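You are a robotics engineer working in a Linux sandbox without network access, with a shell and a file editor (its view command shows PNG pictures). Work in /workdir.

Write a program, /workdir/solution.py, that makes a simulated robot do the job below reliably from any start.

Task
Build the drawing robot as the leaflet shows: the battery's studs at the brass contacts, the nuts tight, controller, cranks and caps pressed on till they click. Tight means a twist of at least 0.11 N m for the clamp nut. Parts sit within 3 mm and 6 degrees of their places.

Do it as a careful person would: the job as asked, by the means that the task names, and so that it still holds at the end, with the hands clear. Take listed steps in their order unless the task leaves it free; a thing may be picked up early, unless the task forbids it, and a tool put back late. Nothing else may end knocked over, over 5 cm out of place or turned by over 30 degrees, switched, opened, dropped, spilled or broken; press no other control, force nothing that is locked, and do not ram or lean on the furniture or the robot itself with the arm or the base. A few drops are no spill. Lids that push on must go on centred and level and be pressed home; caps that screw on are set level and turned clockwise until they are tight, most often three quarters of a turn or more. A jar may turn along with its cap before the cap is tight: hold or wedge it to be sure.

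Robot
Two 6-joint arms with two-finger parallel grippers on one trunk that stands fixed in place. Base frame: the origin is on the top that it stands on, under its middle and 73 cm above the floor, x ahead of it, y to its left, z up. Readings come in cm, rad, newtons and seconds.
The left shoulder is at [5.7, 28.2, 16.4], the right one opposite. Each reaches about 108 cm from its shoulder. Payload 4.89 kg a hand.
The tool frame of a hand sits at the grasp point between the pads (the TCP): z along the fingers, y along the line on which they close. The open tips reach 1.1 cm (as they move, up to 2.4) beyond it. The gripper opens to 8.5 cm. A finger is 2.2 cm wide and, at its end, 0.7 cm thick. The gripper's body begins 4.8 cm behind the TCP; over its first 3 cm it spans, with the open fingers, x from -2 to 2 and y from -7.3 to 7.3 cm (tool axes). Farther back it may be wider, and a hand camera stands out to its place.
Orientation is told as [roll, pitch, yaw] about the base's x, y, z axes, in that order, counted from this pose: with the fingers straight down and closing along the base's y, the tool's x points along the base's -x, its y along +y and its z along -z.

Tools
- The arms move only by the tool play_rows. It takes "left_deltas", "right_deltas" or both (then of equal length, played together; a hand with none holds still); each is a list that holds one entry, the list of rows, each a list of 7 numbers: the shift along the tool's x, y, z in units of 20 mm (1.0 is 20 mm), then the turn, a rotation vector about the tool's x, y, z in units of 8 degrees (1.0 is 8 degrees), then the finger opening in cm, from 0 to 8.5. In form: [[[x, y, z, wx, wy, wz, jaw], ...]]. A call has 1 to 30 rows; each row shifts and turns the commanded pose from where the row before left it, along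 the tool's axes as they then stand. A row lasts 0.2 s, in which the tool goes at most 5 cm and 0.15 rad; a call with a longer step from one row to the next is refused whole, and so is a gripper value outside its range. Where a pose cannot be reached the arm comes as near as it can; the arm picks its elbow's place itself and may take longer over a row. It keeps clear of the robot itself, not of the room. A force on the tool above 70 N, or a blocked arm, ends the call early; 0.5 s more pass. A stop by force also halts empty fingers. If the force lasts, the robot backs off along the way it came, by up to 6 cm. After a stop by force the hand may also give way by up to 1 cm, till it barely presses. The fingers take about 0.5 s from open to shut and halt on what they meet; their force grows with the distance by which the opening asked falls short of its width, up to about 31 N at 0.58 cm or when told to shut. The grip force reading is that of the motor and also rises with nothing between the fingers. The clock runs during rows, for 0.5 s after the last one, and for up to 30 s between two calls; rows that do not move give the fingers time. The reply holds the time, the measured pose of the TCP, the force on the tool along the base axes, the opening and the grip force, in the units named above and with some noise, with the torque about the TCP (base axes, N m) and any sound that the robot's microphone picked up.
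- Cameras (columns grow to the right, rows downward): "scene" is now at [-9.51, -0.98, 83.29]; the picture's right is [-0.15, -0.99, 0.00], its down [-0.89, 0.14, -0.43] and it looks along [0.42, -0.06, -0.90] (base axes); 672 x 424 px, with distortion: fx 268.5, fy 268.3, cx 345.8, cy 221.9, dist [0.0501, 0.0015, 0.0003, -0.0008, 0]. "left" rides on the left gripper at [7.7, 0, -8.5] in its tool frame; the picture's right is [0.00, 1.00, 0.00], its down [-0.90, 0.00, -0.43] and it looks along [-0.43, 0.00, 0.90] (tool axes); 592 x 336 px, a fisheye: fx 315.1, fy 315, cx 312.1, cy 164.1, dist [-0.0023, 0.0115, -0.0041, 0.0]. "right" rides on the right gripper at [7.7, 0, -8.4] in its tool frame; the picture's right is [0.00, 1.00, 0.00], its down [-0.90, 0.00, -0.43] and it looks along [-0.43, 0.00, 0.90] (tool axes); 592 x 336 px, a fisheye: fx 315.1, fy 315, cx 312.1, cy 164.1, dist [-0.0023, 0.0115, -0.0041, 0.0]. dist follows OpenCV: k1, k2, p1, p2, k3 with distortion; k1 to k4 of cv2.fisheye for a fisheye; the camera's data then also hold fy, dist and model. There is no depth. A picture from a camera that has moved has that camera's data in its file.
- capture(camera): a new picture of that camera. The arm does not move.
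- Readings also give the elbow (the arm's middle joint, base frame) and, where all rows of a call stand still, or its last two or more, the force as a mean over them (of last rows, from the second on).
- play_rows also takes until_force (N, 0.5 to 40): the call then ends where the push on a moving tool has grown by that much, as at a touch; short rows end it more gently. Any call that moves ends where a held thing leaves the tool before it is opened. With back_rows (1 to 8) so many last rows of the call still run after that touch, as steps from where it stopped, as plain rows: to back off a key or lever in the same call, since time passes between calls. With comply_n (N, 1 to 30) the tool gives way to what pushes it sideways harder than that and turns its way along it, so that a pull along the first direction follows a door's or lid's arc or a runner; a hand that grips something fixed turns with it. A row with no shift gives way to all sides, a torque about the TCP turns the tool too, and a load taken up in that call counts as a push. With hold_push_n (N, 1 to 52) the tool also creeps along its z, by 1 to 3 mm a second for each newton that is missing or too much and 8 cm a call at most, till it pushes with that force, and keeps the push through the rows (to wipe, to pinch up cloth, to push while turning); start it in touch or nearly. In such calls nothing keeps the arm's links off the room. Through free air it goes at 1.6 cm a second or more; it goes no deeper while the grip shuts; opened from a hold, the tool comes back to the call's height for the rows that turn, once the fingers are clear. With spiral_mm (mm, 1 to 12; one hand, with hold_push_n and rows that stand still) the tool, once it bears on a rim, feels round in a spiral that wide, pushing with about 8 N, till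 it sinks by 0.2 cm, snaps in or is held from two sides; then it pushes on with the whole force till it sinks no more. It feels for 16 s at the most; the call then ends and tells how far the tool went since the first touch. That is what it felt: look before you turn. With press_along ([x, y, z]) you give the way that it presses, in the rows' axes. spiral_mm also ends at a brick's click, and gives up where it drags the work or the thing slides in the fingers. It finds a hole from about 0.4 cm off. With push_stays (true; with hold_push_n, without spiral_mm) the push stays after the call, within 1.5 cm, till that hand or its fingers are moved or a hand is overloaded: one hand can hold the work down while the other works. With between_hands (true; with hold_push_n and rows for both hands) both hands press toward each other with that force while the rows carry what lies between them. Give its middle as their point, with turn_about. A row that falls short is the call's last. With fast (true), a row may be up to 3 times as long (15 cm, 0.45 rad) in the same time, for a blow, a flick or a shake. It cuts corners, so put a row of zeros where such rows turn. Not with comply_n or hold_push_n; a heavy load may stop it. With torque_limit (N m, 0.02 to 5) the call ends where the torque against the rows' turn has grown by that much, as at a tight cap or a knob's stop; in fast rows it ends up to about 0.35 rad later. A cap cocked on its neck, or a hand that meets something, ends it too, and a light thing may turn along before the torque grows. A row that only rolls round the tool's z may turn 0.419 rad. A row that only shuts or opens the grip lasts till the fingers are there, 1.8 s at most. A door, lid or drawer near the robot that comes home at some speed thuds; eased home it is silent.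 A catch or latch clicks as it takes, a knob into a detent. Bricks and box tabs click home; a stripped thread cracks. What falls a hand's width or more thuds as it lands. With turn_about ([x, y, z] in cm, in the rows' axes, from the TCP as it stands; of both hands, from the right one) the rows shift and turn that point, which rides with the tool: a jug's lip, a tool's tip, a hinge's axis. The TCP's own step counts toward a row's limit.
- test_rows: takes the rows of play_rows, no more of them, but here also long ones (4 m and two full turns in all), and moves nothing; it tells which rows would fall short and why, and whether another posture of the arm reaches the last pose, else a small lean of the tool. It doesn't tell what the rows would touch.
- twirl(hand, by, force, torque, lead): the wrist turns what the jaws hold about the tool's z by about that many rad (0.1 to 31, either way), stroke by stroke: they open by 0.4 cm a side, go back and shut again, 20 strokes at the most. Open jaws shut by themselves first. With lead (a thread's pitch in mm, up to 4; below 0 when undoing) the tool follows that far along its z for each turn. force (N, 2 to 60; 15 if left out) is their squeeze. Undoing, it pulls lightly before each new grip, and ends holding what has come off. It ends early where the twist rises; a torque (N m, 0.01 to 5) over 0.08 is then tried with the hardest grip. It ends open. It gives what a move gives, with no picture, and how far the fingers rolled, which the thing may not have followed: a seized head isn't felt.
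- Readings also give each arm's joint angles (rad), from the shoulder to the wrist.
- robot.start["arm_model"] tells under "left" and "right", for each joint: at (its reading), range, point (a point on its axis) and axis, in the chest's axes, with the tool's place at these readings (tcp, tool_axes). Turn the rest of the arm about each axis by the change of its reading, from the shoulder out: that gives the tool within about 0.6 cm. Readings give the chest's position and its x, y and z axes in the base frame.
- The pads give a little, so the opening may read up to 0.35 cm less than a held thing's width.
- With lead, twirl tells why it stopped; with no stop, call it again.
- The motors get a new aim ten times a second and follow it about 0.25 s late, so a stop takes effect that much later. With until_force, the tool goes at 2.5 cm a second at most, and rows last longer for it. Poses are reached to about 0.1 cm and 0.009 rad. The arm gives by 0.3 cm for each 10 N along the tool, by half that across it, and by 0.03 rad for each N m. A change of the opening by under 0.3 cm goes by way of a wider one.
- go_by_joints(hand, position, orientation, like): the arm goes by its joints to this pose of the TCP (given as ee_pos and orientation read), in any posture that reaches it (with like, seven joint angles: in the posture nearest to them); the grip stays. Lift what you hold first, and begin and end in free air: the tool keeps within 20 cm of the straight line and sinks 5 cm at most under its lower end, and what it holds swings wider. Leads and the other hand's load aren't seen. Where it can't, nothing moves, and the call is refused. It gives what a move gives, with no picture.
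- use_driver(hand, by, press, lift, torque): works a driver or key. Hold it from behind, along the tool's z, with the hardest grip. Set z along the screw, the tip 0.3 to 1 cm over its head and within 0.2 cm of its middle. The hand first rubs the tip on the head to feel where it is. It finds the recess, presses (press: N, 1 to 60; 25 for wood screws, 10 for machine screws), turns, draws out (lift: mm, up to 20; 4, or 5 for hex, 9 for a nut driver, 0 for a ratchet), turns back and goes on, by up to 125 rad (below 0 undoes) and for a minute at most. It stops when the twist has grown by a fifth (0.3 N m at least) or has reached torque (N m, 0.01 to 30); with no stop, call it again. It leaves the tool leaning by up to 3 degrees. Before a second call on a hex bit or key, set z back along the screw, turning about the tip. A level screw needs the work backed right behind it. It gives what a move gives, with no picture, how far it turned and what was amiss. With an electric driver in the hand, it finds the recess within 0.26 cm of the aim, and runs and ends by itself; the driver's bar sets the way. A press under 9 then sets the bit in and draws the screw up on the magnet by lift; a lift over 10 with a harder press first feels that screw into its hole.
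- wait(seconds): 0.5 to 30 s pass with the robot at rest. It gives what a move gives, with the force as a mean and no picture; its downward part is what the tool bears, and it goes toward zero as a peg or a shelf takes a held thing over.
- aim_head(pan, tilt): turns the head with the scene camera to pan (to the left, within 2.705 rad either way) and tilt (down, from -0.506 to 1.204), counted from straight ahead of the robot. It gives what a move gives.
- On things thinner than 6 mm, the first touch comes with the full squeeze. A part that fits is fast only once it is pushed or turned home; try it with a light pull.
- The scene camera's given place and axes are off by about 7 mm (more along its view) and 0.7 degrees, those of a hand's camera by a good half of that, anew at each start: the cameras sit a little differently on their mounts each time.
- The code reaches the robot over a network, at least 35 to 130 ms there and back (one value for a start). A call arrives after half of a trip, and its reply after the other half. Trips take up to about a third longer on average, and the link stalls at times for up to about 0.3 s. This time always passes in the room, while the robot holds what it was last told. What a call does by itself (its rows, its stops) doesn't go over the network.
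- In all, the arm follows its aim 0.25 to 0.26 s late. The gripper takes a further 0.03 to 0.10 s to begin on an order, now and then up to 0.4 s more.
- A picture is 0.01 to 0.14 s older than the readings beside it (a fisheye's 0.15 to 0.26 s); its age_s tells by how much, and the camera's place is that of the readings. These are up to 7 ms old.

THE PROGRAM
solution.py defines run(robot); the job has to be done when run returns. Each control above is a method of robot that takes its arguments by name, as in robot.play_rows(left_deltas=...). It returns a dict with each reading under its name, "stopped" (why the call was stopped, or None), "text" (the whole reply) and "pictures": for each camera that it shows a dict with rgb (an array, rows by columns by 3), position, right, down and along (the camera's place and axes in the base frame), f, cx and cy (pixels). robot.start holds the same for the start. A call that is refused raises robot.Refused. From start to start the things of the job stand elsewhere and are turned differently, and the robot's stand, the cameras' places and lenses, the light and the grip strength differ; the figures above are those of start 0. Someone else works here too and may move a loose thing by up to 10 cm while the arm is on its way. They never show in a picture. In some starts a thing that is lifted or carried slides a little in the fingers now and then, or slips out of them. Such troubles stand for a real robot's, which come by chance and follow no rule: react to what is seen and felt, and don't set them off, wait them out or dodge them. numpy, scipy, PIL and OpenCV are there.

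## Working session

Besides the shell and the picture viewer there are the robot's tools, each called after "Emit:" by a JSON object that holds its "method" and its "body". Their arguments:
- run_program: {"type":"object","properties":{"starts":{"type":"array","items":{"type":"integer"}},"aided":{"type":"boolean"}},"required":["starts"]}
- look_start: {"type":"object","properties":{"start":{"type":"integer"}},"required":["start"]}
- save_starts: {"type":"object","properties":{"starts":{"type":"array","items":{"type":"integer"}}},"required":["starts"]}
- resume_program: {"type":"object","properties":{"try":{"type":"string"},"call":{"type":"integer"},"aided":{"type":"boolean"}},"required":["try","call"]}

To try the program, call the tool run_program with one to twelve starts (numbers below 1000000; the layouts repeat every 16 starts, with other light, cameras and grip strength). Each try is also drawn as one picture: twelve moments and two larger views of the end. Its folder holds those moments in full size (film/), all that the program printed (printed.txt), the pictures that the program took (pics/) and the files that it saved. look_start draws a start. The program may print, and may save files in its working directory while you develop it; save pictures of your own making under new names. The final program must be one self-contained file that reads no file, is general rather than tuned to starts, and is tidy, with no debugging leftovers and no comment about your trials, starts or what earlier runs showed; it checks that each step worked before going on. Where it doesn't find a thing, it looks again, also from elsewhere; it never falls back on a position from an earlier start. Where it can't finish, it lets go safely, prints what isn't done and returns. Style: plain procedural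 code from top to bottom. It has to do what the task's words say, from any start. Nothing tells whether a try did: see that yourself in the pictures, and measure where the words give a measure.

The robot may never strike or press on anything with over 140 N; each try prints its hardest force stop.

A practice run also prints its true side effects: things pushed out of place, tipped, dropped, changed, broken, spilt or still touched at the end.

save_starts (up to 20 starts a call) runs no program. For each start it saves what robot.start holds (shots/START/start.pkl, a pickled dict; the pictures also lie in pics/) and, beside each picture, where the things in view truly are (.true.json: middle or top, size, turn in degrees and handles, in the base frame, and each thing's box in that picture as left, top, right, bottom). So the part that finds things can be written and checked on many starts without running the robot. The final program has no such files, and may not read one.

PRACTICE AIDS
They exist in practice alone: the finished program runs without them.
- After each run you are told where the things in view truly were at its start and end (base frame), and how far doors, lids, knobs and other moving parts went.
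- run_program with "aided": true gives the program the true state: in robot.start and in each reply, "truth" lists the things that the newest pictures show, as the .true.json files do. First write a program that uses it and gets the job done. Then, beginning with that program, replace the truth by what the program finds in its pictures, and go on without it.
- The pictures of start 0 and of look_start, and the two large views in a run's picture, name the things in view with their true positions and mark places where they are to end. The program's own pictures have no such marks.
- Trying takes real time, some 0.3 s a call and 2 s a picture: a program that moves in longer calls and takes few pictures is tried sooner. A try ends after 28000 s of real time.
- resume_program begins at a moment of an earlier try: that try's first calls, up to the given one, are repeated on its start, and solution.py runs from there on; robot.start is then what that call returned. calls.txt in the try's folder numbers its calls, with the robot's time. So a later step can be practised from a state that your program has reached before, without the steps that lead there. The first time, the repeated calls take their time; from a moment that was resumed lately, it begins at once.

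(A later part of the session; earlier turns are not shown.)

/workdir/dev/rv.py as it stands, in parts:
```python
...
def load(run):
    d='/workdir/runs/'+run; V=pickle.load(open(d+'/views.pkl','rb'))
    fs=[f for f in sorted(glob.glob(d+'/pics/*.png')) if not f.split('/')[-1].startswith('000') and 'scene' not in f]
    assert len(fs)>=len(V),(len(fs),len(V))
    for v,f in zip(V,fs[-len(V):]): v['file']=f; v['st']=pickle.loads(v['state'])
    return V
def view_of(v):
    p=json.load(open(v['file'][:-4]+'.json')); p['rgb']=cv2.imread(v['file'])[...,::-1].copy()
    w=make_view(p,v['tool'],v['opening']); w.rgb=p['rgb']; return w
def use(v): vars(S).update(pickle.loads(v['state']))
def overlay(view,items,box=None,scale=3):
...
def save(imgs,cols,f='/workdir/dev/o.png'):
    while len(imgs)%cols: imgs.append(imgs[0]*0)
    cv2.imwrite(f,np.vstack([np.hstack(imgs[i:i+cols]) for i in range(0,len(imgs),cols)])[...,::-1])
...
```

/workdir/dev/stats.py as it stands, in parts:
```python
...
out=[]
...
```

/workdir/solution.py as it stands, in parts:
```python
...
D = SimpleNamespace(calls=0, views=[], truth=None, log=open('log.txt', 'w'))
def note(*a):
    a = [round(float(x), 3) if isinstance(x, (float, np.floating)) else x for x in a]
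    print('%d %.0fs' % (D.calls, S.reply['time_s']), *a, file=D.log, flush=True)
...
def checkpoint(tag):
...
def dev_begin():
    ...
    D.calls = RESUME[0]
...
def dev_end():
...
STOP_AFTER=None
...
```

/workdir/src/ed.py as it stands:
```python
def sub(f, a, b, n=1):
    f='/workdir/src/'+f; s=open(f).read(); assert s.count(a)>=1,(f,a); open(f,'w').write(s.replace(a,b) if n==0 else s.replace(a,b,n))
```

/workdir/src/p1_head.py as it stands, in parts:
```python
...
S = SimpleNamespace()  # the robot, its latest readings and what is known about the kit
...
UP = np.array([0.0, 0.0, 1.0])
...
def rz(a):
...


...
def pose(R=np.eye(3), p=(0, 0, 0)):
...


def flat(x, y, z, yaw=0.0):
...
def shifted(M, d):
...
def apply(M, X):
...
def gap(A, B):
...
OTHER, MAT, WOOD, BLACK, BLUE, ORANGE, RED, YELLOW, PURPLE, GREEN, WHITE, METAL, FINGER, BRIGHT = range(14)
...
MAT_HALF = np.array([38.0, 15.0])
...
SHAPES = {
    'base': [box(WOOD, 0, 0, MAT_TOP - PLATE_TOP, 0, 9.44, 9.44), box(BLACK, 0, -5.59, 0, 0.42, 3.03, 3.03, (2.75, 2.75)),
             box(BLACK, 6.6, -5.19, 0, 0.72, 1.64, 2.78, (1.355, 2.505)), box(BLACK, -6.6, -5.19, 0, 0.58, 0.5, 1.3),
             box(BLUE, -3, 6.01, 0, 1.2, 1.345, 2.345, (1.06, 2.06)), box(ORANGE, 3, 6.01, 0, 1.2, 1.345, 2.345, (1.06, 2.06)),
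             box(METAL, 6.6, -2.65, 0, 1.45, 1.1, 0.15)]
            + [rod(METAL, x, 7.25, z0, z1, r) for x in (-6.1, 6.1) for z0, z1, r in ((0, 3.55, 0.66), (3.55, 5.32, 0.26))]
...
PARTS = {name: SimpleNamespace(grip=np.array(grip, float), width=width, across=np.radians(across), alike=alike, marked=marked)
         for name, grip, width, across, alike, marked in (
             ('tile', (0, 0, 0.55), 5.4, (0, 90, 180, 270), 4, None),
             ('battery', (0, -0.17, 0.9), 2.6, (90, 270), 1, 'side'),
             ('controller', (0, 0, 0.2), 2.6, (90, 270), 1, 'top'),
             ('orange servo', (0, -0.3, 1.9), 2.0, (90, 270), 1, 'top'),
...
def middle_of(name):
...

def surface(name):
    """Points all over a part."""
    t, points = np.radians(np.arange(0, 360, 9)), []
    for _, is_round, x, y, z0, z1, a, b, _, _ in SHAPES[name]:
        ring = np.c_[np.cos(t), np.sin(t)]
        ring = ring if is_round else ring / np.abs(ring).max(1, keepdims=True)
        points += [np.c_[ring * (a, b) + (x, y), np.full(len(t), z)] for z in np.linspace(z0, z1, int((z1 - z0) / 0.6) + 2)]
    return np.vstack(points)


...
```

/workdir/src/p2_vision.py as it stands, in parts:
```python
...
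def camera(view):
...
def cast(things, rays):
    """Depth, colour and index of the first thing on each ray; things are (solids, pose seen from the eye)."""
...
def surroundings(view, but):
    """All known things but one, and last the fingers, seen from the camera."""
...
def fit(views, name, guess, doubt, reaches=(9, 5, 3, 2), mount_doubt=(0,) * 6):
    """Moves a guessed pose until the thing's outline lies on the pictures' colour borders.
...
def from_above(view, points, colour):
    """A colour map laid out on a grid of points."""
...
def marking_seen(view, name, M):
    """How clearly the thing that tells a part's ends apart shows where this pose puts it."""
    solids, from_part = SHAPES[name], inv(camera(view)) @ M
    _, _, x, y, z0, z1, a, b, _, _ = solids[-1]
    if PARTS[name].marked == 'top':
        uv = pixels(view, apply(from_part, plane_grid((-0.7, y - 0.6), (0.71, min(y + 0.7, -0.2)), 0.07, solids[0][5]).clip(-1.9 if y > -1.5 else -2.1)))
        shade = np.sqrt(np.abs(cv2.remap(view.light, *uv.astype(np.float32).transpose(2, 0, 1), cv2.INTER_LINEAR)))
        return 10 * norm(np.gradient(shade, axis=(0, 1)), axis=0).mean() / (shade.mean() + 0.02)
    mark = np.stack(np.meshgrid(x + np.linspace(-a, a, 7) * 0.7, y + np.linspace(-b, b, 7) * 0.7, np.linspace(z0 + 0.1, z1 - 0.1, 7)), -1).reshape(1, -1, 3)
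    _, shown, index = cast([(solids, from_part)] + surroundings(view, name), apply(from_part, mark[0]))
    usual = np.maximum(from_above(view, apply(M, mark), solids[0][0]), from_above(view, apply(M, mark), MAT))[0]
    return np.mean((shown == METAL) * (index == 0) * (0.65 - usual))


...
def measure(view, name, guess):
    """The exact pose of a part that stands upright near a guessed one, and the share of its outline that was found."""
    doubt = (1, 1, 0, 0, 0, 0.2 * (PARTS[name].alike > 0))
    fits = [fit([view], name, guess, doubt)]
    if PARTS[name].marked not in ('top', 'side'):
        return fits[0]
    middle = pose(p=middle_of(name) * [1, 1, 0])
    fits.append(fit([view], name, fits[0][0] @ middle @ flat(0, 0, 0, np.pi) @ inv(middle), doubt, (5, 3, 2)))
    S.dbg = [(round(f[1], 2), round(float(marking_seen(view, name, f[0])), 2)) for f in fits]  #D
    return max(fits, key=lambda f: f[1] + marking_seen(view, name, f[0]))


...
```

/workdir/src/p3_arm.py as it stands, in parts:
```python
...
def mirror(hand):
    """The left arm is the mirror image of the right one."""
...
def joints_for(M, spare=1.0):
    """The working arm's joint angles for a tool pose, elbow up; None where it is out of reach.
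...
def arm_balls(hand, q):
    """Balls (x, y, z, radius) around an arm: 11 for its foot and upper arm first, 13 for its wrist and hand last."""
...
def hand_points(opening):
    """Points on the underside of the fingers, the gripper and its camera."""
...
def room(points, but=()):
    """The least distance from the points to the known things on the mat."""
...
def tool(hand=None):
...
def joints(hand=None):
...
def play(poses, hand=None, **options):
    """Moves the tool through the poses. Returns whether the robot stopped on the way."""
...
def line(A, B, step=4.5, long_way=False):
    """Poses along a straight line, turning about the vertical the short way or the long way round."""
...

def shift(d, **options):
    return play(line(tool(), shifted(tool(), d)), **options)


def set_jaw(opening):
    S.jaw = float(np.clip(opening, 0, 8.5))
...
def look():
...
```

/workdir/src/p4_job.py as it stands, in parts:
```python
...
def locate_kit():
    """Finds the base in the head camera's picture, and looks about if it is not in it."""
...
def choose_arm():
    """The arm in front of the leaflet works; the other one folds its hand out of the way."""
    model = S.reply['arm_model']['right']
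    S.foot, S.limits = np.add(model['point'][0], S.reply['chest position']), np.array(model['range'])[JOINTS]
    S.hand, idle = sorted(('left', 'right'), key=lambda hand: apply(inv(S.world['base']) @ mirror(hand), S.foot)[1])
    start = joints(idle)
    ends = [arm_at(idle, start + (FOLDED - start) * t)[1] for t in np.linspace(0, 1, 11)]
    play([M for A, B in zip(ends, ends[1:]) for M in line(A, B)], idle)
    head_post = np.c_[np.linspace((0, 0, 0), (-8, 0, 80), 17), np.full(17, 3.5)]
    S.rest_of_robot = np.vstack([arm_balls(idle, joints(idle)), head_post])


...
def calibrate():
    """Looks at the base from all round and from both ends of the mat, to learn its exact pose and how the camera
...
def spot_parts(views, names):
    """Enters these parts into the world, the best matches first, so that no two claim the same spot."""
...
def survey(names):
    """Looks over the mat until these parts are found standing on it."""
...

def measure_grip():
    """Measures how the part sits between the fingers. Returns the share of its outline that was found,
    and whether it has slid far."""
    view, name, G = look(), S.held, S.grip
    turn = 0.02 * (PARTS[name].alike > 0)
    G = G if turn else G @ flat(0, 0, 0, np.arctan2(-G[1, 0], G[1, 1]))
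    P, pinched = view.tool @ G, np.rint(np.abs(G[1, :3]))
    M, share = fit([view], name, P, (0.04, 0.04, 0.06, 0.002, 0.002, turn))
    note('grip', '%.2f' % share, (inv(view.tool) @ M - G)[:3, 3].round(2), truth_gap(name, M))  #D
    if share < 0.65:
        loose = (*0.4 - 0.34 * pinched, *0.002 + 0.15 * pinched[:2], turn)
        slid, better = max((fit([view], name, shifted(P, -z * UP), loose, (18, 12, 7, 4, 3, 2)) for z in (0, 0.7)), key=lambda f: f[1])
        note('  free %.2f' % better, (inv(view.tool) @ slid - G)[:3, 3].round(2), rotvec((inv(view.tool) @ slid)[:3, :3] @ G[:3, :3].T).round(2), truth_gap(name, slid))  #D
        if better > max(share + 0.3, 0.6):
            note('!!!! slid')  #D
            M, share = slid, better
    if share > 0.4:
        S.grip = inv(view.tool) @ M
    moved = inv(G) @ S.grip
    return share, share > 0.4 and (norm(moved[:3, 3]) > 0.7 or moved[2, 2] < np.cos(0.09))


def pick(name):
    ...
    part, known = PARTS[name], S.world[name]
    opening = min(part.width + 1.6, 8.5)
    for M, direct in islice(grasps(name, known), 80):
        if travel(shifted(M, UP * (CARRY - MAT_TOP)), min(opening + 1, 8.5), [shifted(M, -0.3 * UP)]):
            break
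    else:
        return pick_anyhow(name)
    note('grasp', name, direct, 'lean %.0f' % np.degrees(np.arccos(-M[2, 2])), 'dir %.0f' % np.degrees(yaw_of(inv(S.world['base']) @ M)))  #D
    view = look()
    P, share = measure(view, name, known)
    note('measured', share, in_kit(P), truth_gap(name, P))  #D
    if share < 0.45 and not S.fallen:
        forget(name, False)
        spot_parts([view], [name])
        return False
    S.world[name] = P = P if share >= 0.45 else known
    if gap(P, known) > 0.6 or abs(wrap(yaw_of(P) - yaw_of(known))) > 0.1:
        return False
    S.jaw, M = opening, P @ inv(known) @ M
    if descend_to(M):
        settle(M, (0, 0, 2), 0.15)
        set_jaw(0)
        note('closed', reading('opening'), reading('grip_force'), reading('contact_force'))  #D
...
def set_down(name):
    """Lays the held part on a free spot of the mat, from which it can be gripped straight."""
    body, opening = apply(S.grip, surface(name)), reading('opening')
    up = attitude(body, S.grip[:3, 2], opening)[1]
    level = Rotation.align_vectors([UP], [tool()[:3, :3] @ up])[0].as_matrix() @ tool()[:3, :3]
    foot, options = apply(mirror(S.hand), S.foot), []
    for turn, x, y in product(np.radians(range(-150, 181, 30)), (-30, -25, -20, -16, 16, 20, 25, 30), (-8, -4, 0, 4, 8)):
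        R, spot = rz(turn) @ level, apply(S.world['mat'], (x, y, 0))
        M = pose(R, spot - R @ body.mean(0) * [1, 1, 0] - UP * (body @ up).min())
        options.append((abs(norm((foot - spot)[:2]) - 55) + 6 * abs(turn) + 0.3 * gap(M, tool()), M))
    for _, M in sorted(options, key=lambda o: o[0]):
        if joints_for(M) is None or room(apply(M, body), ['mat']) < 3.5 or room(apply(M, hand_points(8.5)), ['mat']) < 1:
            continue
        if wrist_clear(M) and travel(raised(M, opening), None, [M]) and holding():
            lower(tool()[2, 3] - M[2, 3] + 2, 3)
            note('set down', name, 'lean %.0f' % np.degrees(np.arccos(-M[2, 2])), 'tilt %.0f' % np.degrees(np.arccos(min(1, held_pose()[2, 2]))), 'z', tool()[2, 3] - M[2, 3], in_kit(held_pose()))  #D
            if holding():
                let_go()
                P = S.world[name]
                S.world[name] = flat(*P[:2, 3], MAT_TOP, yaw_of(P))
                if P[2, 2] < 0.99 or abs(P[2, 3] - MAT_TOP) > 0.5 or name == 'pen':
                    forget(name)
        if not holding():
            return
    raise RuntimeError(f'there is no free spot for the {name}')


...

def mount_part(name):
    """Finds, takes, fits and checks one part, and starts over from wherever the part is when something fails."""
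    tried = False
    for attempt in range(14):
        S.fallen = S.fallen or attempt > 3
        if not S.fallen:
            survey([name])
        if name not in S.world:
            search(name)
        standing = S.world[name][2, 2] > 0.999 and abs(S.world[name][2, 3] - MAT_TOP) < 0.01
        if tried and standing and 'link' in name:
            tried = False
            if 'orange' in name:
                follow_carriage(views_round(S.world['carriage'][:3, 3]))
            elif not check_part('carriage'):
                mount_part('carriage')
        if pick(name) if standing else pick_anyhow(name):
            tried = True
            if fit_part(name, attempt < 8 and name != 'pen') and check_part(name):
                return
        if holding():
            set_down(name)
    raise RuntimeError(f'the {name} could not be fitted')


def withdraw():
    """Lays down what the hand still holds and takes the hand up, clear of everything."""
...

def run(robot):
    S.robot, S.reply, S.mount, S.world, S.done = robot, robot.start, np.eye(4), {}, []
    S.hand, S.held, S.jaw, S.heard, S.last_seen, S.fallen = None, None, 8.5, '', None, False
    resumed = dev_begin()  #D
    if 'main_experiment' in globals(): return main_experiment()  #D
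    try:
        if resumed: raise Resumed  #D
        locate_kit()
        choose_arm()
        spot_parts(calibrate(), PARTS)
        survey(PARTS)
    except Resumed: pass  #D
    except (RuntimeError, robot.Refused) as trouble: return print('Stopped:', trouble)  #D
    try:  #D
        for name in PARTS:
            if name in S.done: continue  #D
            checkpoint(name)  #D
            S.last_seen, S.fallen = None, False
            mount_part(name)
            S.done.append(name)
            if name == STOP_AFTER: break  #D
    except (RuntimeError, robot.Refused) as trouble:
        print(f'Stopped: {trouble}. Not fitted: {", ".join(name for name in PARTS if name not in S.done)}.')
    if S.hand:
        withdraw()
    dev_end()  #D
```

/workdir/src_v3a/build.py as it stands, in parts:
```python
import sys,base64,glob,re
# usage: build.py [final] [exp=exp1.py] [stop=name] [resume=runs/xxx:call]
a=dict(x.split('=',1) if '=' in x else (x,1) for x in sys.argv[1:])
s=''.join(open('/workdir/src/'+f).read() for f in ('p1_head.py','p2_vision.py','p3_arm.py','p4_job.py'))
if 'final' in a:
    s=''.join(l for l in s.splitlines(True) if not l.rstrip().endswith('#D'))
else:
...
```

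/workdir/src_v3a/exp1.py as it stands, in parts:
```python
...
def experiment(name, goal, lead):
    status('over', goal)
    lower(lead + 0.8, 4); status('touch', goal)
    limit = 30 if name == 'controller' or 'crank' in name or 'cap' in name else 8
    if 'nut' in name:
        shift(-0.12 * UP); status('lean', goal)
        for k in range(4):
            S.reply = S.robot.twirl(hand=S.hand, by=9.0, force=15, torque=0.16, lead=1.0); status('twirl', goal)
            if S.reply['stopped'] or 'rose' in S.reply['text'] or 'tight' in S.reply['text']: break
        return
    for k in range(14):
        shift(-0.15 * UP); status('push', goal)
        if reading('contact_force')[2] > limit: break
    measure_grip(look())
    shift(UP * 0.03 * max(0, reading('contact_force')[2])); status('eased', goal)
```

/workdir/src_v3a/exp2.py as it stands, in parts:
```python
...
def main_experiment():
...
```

```bash
cd /workdir/dev && cat > t60.py <<'E'
from rv import *
R=pickle.load(open('t58.pkl','rb'))
for n in ('battery','controller','orange servo','blue servo','orange crank','blue crank'):
  for kind in ('far','pre','side','placed'):
    r=[x for x in R if x[2]==n and x[3]==kind]
    if not r: continue
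    ds=np.array([x[4][1]-x[5][1] for x in r]); dm=np.array([x[6]-x[7] for x in r])
    f=lambda a:'%+.2f (%+.2f..) wrong %d'%(a.mean(),a.min(),(a<=0).sum())
    print('%-12s %-6s n%3d share'%(n,kind,len(r)),f(ds),'| mark',f(dm))
r=[x for x in R if x[2]=='battery' and x[3] in('pre','side')]
print(sorted((round(x[6]-x[7],2),x[0],x[1],x[3]) for x in r)[:12])
E
python3 t60.py
```

```text
battery      far    n 60 share -0.00 (-0.12..) wrong 37 | mark +0.10 (+0.02..) wrong 0
battery      pre    n 39 share -0.01 (-0.07..) wrong 26 | mark +0.26 (+0.05..) wrong 0
battery      side   n 10 share +0.02 (-0.03..) wrong 4 | mark +0.22 (+0.06..) wrong 0
battery      placed n 55 share -0.01 (-0.19..) wrong 37 | mark -0.02 (-0.56..) wrong 26
controller   far    n 61 share -0.02 (-0.12..) wrong 37 | mark +0.65 (+0.49..) wrong 0
controller   pre    n 33 share +0.04 (-0.01..) wrong 2 | mark +0.87 (+0.70..) wrong 0
controller   side   n 14 share +0.03 (-0.04..) wrong 2 | mark +0.71 (+0.45..) wrong 0
controller   placed n 55 share +0.01 (-0.04..) wrong 16 | mark +0.69 (+0.48..) wrong 0
orange servo far    n 61 share +0.00 (-0.04..) wrong 35 | mark +0.44 (+0.29..) wrong 0
orange servo pre    n 30 share +0.00 (-0.01..) wrong 23 | mark +0.65 (+0.49..) wrong 0
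orange servo side   n  3 share +0.02 (+0.01..) wrong 0 | mark +0.67 (+0.51..) wrong 0
orange servo placed n 56 share +0.03 (-0.46..) wrong 13 | mark +0.67 (+0.49..) wrong 0
blue servo   far    n 61 share -0.00 (-0.03..) wrong 43 | mark +0.91 (+0.66..) wrong 0
blue servo   pre    n 33 share -0.00 (-0.03..) wrong 23 | mark +1.17 (+0.99..) wrong 0
blue servo   side   n  9 share +0.00 (-0.05..) wrong 3 | mark +1.19 (+1.01..) wrong 0
blue servo   placed n 55 share +0.03 (-0.38..) wrong 14 | mark +1.07 (+0.94..) wrong 0
orange crank far    n 62 share +0.22 (+0.11..) wrong 0 | mark +0.63 (+0.33..) wrong 0
orange crank pre    n 35 share +0.24 (+0.15..) wrong 0 | mark +0.03 (-0.15..) wrong 24
orange crank side   n 46 share +0.26 (+0.07..) wrong 0 | mark +0.33 (-0.02..) wrong 1
orange crank placed n 55 share +0.31 (+0.19..) wrong 0 | mark -0.03 (-0.40..) wrong 32
blue crank   far    n 61 share +0.17 (+0.05..) wrong 0 | mark +0.65 (-0.03..) wrong 1
blue crank   pre    n 66 share +0.23 (-0.04..) wrong 1 | mark +0.29 (-0.25..) wrong 11
blue crank   side   n 30 share +0.26 (+0.17..) wrong 0 | mark +0.27 (+0.04..) wrong 0
blue crank   placed n 55 share +0.36 (+0.19..) wrong 0 | mark +0.24 (-0.16..) wrong 5
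[(np.float32(0.05), '016_start12', 84, 'pre'), (np.float32(0.06), '019_start12', 57, 'pre'), (np.float32(0.06), '019_start33', 80, 'side'), (np.float32(0.11), '019_start6', 80, 'side'), (np.float32(0.15), '016_start12', 88, 'pre'), (np.float32(0.16), '019_start14', 71, 'pre'), (np.float32(0.18), '019_start11', 88, 'side'), (np.float32(0.2), '019_start11', 91, 'pre'), (np.float32(0.2), '019_start33', 77, 'side'), (np.float32(0.21), '019_start6', 88, 'side'), (np.float32(0.22), '019_start21', 81, 'side'), (np.float32(0.23), '016_start11', 86, 'pre')]
```

```bash
cd /workdir/dev && cat > t61.py <<'E'
from rv import *
import multiprocessing as mp
cv2.setNumThreads(1)
def flipped(name,M):
    middle=pose(p=middle_of(name)*[1,1,0]); return M@middle@flat(0,0,0,np.pi)@inv(middle)
def job(run):
    V=load(run); out=[]; prev=None
    for v in V[5:]:
        n=v['st']['held']
        if n in ('battery',) and prev!=n:
            use(v); w=view_of(v); M=v['tool']@S.grip
            if M[2,2]>0.99:
                A=fit([w],n,M,(0.04,0.04,0.06,0.002,0.002,0.02))
                out.append((run,v['call'],n,A[1],marking_seen(w,n,A[0]),marking_seen(w,n,flipped(n,A[0])),S.grip[0,1], cv2.resize(overlay(w,[(n,A[0])],(300,360),2),None,fx=.5,fy=.5,interpolation=cv2.INTER_AREA)))
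        prev=n
    return out
if __name__=='__main__':
    runs=sorted(os.path.basename(d) for p in ('015','016','019','020') for d in glob.glob('/workdir/runs/%s_*'%p))
    with mp.Pool(2) as p: R=sum(p.map(job,runs,1),[])
    for r in R: print(r[0],r[1],'%.2f true %+.2f flip %+.2f face %+.1f'%r[3:7])
    save([r[7] for r in R[:24]],8)
E
python3 t61.py
```

```text
015_start0 75 0.88 true +0.00 flip -0.35 face -1.0
015_start1 46 0.84 true +0.00 flip -0.33 face -1.0
015_start2 65 0.84 true +0.00 flip -0.35 face -1.0
015_start3 65 0.91 true +0.00 flip -0.32 face -1.0
015_start4 64 0.93 true +0.00 flip -0.35 face -1.0
015_start7 68 0.89 true +0.00 flip -0.34 face -1.0
016_start10 64 0.95 true +0.00 flip -0.35 face -1.0
016_start11 90 0.92 true +0.00 flip -0.35 face -1.0
016_start12 92 0.73 true +0.17 flip -0.01 face +1.0
016_start13 46 0.86 true +0.00 flip -0.34 face -1.0
016_start15 56 0.78 true +0.00 flip -0.35 face -1.0
016_start17 62 0.88 true +0.00 flip -0.31 face -1.0
016_start33 67 0.91 true +0.00 flip -0.32 face -1.0
016_start5 68 0.91 true +0.00 flip -0.35 face -1.0
016_start6 64 0.81 true +0.00 flip -0.35 face -1.0
016_start8 66 0.89 true +0.00 flip -0.35 face -1.0
016_start9 65 0.86 true +0.00 flip -0.32 face -1.0
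019_start11 74 0.85 true +0.00 flip -0.33 face -1.0
019_start11 94 0.80 true +0.00 flip -0.29 face -1.0
019_start12 61 0.61 true +0.13 flip -0.00 face +1.0
019_start14 74 0.84 true +0.11 flip -0.00 face +1.0
019_start20 69 0.88 true +0.00 flip -0.35 face -1.0
019_start21 87 0.93 true +0.00 flip -0.34 face -1.0
019_start23 53 0.88 true +0.00 flip -0.32 face -1.0
019_start33 86 0.90 true +0.00 flip -0.33 face -1.0
019_start6 69 0.86 true +0.00 flip -0.35 face -1.0
019_start6 94 0.85 true +0.00 flip -0.35 face -1.0
020_start17 59 0.88 true +0.00 flip -0.31 face -1.0
020_start24 59 0.94 true +0.00 flip -0.35 face -1.0
020_start25 68 0.95 true +0.00 flip -0.32 face -1.0
020_start26 83 0.94 true +0.00 flip -0.35 face -1.0
020_start27 50 0.94 true +0.00 flip -0.33 face -1.0
```

View /workdir/dev/o.png

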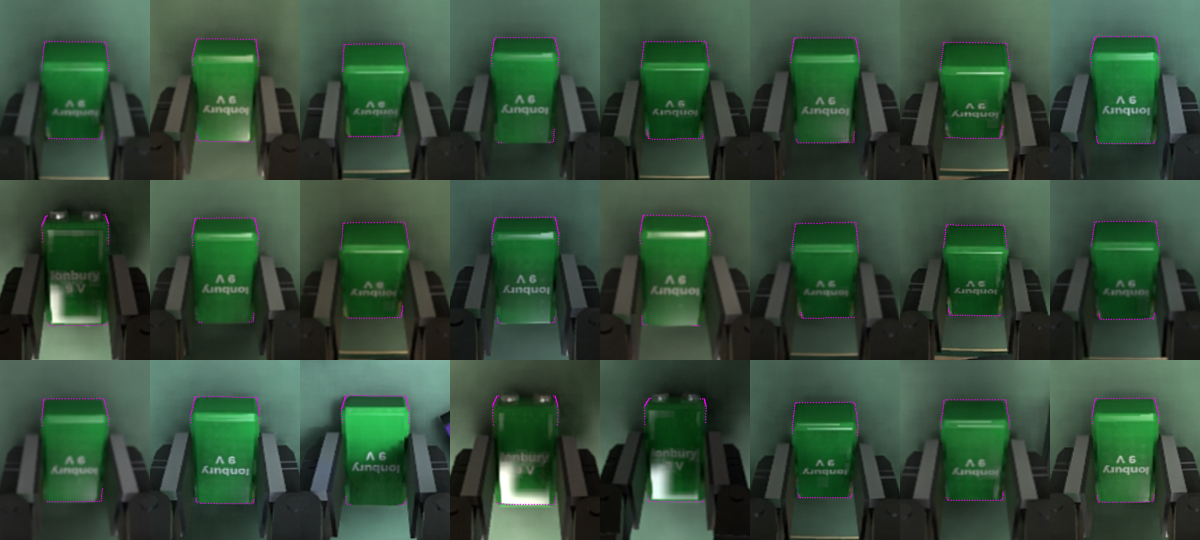

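```bash
cd /workdir/dev && cat > t60.py <<'E'
from rv import *
R=pickle.load(open('t58.pkl','rb'))
for n in ('orange crank','blue crank'):
  for kind in ('far','pre','side'):
    r=[x for x in R if x[2]==n and x[3]==kind]
    ds=np.array([x[4][1]-x[5][1] for x in r]); dm=np.array([x[6]-x[7] for x in r])
    print(n,kind,[(k,np.sort(ds+k*dm)[:2].round(2).tolist()) for k in (0,0.2,0.35,0.5)])
print([(x[0],x[1],round(x[4][1],2),round(x[5][1],2),round(x[6],2),round(x[7],2)) for x in R if 'crank' in x[2] and x[3]!='placed' and x[4][1]-x[5][1]<0.1])
E
python3 t60.py
```

```text
orange crank far [(0, [0.11, 0.12]), (0.2, [0.19, 0.24]), (0.35, [0.24, 0.34]), (0.5, [0.28, 0.41])]
orange crank pre [(0, [0.15, 0.15]), (0.2, [0.17, 0.18]), (0.35, [0.16, 0.16]), (0.5, [0.14, 0.15])]
orange crank side [(0, [0.07, 0.18]), (0.2, [0.07, 0.19]), (0.35, [0.06, 0.19]), (0.5, [0.06, 0.2])]
blue crank far [(0, [0.05, 0.09]), (0.2, [0.17, 0.18]), (0.35, [0.16, 0.27]), (0.5, [0.16, 0.36])]
blue crank pre [(0, [-0.04, 0.1]), (0.2, [0.1, 0.11]), (0.35, [0.07, 0.17]), (0.5, [0.03, 0.15])]
blue crank side [(0, [0.17, 0.21]), (0.2, [0.23, 0.23]), (0.35, [0.24, 0.24]), (0.5, [0.25, 0.25])]
[('015_start0', 204, np.float64(0.77), np.float64(0.7), np.float32(-0.06), np.float32(-0.04)), ('016_start10', 22, np.float64(0.76), np.float64(0.67), np.float32(0.34), np.float32(-0.21)), ('016_start10', 25, np.float64(0.83), np.float64(0.74), np.float32(0.43), np.float32(-0.24)), ('016_start10', 227, np.float64(0.65), np.float64(0.56), np.float32(0.29), np.float32(-0.13)), ('016_start12', 25, np.float64(0.85), np.float64(0.75), np.float32(0.41), np.float32(-0.19)), ('016_start5', 215, np.float64(0.68), np.float64(0.72), np.float32(0.48), np.float32(-0.2)), ('019_start6', 22, np.float64(0.8), np.float64(0.75), np.float32(0.44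), np.float32(-0.18)), ('020_start22', 22, np.float64(0.79), np.float64(0.71), np.float32(0.36), np.float32(-0.2)), ('020_start22', 25, np.float64(0.84), np.float64(0.75), np.float32(0.42), np.float32(-0.2)), ('020_start24', 28, np.float64(0.79), np.float64(0.69), np.float32(0.45), np.float32(-0.15))]
```

```bash
cd /workdir/dev && cat > t62.py <<'E'
from rv import *
import multiprocessing as mp
cv2.setNumThreads(1)
R=pickle.load(open('t58.pkl','rb'))
def ms(view,name,M):
    solids, from_part = SHAPES[name], inv(camera(view)) @ M
    _, _, x, y, z0, z1, a, b, _, _ = solids[-1]
    mark = np.stack(np.meshgrid(x + np.linspace(-a, a, 7) * 0.7, y + np.linspace(-b, b, 7) * 0.7, np.linspace(z0 + 0.1, z1 - 0.1, 7)), -1).reshape(1, -1, 3)
    _, shown, index = cast([(solids, from_part)] + surroundings(view, name), apply(from_part, mark[0]))
    usual = np.maximum(from_above(view, apply(M, mark), solids[0][0]), from_above(view, apply(M, mark), MAT))[0]
    vis=(shown == METAL) * (index == 0)
    return np.array([np.mean(vis*(k-usual)) for k in (0.65,0.7,0.75,0.8,0.85)])
def job(run):
    V={v['call']:v for v in load(run)}; out=[]
    for x in R:
        if x[0]==run and x[2]=='battery' and x[3]!='placed':
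            v=V[x[1]]; use(v); w=view_of(v)
            out.append((x[3],ms(w,x[2],x[4][0])-ms(w,x[2],x[5][0])))
    return out
if __name__=='__main__':
    with mp.Pool(2) as p: Q=sum(p.map(job,sorted({x[0] for x in R}),1),[])
    for kind in ('far','pre','side'):
        a=np.array([q[1] for q in Q if q[0]==kind]); print(kind,len(a),'mean',a.mean(0),'min',a.min(0),'2nd',np.sort(a,0)[2])
E
python3 t62.py
```

```text
far 60 mean [0.099 0.078 0.056 0.035 0.014] min [ 0.024  0.001 -0.023 -0.046 -0.069] 2nd [ 0.046  0.023 -0.001 -0.024 -0.048]
pre 39 mean [0.261 0.222 0.183 0.144 0.105] min [0.046 0.085 0.116 0.072 0.029] 2nd [0.146 0.16  0.138 0.099 0.053]
side 10 mean [0.216 0.184 0.153 0.121 0.09 ] min [0.065 0.09  0.071 0.051 0.032] 2nd [0.178 0.143 0.131 0.094 0.057]
```

```bash
cd /workdir && cp -r src src_v3b && grep -l crack runs/*/log.txt | head -3; cd src && cat > /tmp/e1.py <<'E'
from ed import sub
sub('p2_vision.py','(0.65 - usual)','(0.72 - usual)')
sub('p2_vision.py','''    middle = pose(p=middle_of(name) * [1, 1, 0])
    fits.append(fit([view], name, fits[0][0] @ middle @ flat(0, 0, 0, np.pi) @ inv(middle), doubt, (5, 3, 2)))
''','''    fits.append(fit([view], name, end_for_end(name, fits[0][0]), doubt, (5, 3, 2)))
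''')
sub('p2_vision.py',"return max(fits, key=lambda f: f[1] + marking_seen(view, name, f[0]))","return max(fits, key=lambda f: f[1] * ('crank' in name) + 0.2 * marking_seen(view, name, f[0]))")
sub('p1_head.py','''def surface(name):''','''def end_for_end(name, M):
    middle = pose(p=middle_of(name) * [1, 1, 0])
    return M @ middle @ flat(0, 0, 0, np.pi) @ inv(middle)


def surface(name):''')
sub('p4_job.py','def measure_grip():','def measure_grip(view):')
sub('p4_job.py','view, name, G = look(), S.held, S.grip','name, G = S.held, S.grip')
sub('p4_job.py','''            measure_grip()
            return direct
''','''            view = look()
            measure_grip(view)
            if name == 'battery':  # its studs show best from the hand
                note('studs', [round(float(marking_seen(view, name, view.tool @ G)), 2) for G in (S.grip, end_for_end(name, S.grip))])  #D
                S.grip = max((S.grip, end_for_end(name, S.grip)), key=lambda G: marking_seen(view, name, view.tool @ G))
            return direct
''')
sub('p4_job.py','measure_grip()','measure_grip(look())',0)
sub('p4_job.py','''    foot, options = apply(mirror(S.hand), S.foot), []
    for turn, x, y in product(np.radians(range(-150, 181, 30)), (-30, -25, -20, -16, 16, 20, 25, 30), (-8, -4, 0, 4, 8)):
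        R, spot = rz(turn) @ level, apply(S.world['mat'], (x, y, 0))
        M = pose(R, spot - R @ body.mean(0) * [1, 1, 0] - UP * (body @ up).min())
        options.append((abs(norm((foot - spot)[:2]) - 55) + 6 * abs(turn) + 0.3 * gap(M, tool()), M))
    for _, M in sorted(options, key=lambda o: o[0]):
        if joints_for(M) is None or room(apply(M, body), ['mat']) < 3.5 or room(apply(M, hand_points(8.5)), ['mat']) < 1:
            continue
''','''    foot, mat, options = apply(mirror(S.hand), S.foot), S.world['mat'], []
    spots = [apply(mat, (x, y, 0)) for x in np.r_[-34:-13:2.5, 14:35:2.5] for y in np.linspace(-11, 11, 9)]
    for turn, spot in product(np.radians(range(-150, 181, 30)), [spot for spot in spots if room([spot], ['mat']) > 1.5]):
        R = rz(turn) @ level
        M = pose(R, spot - R @ body.mean(0) * [1, 1, 0] - UP * (body @ up).min())
        if joints_for(M) is not None and (np.abs(apply(inv(mat) @ M, body)[:, :2]) < MAT_HALF - 2).all():
            options.append((abs(norm((foot - spot)[:2]) - 55) + 6 * abs(turn) + 0.3 * gap(M, tool()), M))
    for clear, (_, M) in product((3.5, 2.2, 1.2), sorted(options, key=lambda o: o[0])):
        hand = hand_points(min(opening + 2 * clear, 8.5))
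        if room(apply(M, body), ['mat']) < clear or room(apply(M, hand), ['mat']) < clear / 3.5:
            continue
''')
sub('p3_arm.py','''def shift(d, **options):
    return play(line(tool(), shifted(tool(), d)), **options)


''','')
s=open('p4_job.py').read()
i=s.index('def run(robot):')
s=s[:i]+'''def run(robot):
    S.robot, S.reply, S.mount, S.world, S.done = robot, robot.start, np.eye(4), {}, []
    S.hand, S.held, S.jaw, S.heard, S.last_seen, S.fallen = None, None, 8.5, '', None, False
    resumed = dev_begin()  #D
    if 'main_experiment' in globals(): return main_experiment()  #D
    try:
        if not resumed: learn_kit()  #D
        learn_kit()  #F
        for name in PARTS:
            if name in S.done: continue  #D
            checkpoint(name)  #D
            S.last_seen, S.fallen = None, False
            mount_part(name)
            S.done.append(name)
            if name == STOP_AFTER: break  #D
    except Exception as trouble:
        import traceback; traceback.print_exc(file=D.log)  #D
        print(f'Stopped: {trouble}. Not fitted: {", ".join(name for name in PARTS if name not in S.done)}.')
    if S.hand:
        withdraw()
    dev_end()  #D
'''
s=s.replace('''def mount_part(name):''','''def learn_kit():
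    locate_kit()
    choose_arm()
    spot_parts(calibrate(), PARTS)
    survey(PARTS)


def mount_part(name):''')
open('p4_job.py','w').write(s)
s=open('build.py').read()
s=s.replace("if not l.rstrip().endswith('#D'))","if not l.rstrip().endswith('#D')).replace('  #F\\n','\\n')").replace("else:\n    s+=open","else:\n    s=''.join(l for l in s.splitlines(True) if not l.rstrip().endswith('#F'))\n    s+=open")
open('build.py','w').write(s)
E
PYTHONPATH=. python3 /tmp/e1.py && cat build.py && python3 build.py final && tail -32 ../solution.py && python3 -m pyflakes ../solution.py; python3 build.py
```

```text
import sys,base64,glob,re
# usage: build.py [final] [exp=exp1.py] [stop=name] [resume=runs/xxx:call]
a=dict(x.split('=',1) if '=' in x else (x,1) for x in sys.argv[1:])
s=''.join(open('/workdir/src/'+f).read() for f in ('p1_head.py','p2_vision.py','p3_arm.py','p4_job.py'))
if 'final' in a:
    s=''.join(l for l in s.splitlines(True) if not l.rstrip().endswith('#D')).replace('  #F\n','\n')
else:
    s=''.join(l for l in s.splitlines(True) if not l.rstrip().endswith('#F'))
    s+=open('/workdir/src/p5_dev.py').read()+'STOP_AFTER=%r\n'%a.get('stop')
    if 'resume' in a:
        d,c=a['resume'].split(':'); s+='RESUME=(%s,%r)\n'%(c,base64.b64encode(open(f'/workdir/runs/{d}/cp_{c}.pkl','rb').read()))
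    else: s+='RESUME=None\n'
    if 'exp' in a: s+=open('/workdir/src/'+a['exp']).read()
open('/workdir/solution.py','w').write(s); compile(s,'s','exec'); print(len(s.splitlines()),'lines')
1536 lines
            tried = True
            if fit_part(name, attempt < 8 and name != 'pen') and check_part(name):
                return
        if holding():
            set_down(name)
    raise RuntimeError(f'the {name} could not be fitted')


def withdraw():
    """Lays down what the hand still holds and takes the hand up, clear of everything."""
    if holding():
        try:
            set_down(S.held)
        except RuntimeError:
            lower(tool()[2, 3] - MAT_TOP, 3)
            let_go()
    play(list(takewhile(lambda M: reachable(M, 0) is not None, line(tool(), raised(tool(), S.jaw, 20), 2))))


def run(robot):
    S.robot, S.reply, S.mount, S.world, S.done = robot, robot.start, np.eye(4), {}, []
    S.hand, S.held, S.jaw, S.heard, S.last_seen, S.fallen = None, None, 8.5, '', None, False
    try:
        learn_kit()
        for name in PARTS:
            S.last_seen, S.fallen = None, False
            mount_part(name)
            S.done.append(name)
    except Exception as trouble:
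        print(f'Stopped: {trouble}. Not fitted: {", ".join(name for name in PARTS if name not in S.done)}.')
    if S.hand:
        withdraw()
1649 lines
python3.13: No module named pyflakes
```

```bash
cd /workdir/src && cat > /tmp/e2.py <<'E'
from ed import sub
sub('p4_job.py',"    S.hand, idle = sorted(","    working, idle = sorted(")
sub('p4_job.py',"    S.rest_of_robot = np.vstack([arm_balls(idle, joints(idle)), head_post])","    S.hand, S.rest_of_robot = working, np.vstack([arm_balls(idle, joints(idle)), head_post])")
E
PYTHONPATH=. python3 /tmp/e2.py && python3 build.py; ls ../runs/019_start11 | grep -v '^cp_' ; ls ../runs/*.* 2>/dev/null | head; df -h /workdir | tail -1; du -sh ../runs
```

```text
1649 lines
calls.txt
film
film.png
log.txt
pics
printed.txt
solution.py
views.pkl
/dev/vda        252G  3.1G   79G   4% /
1.6G	../runs
```

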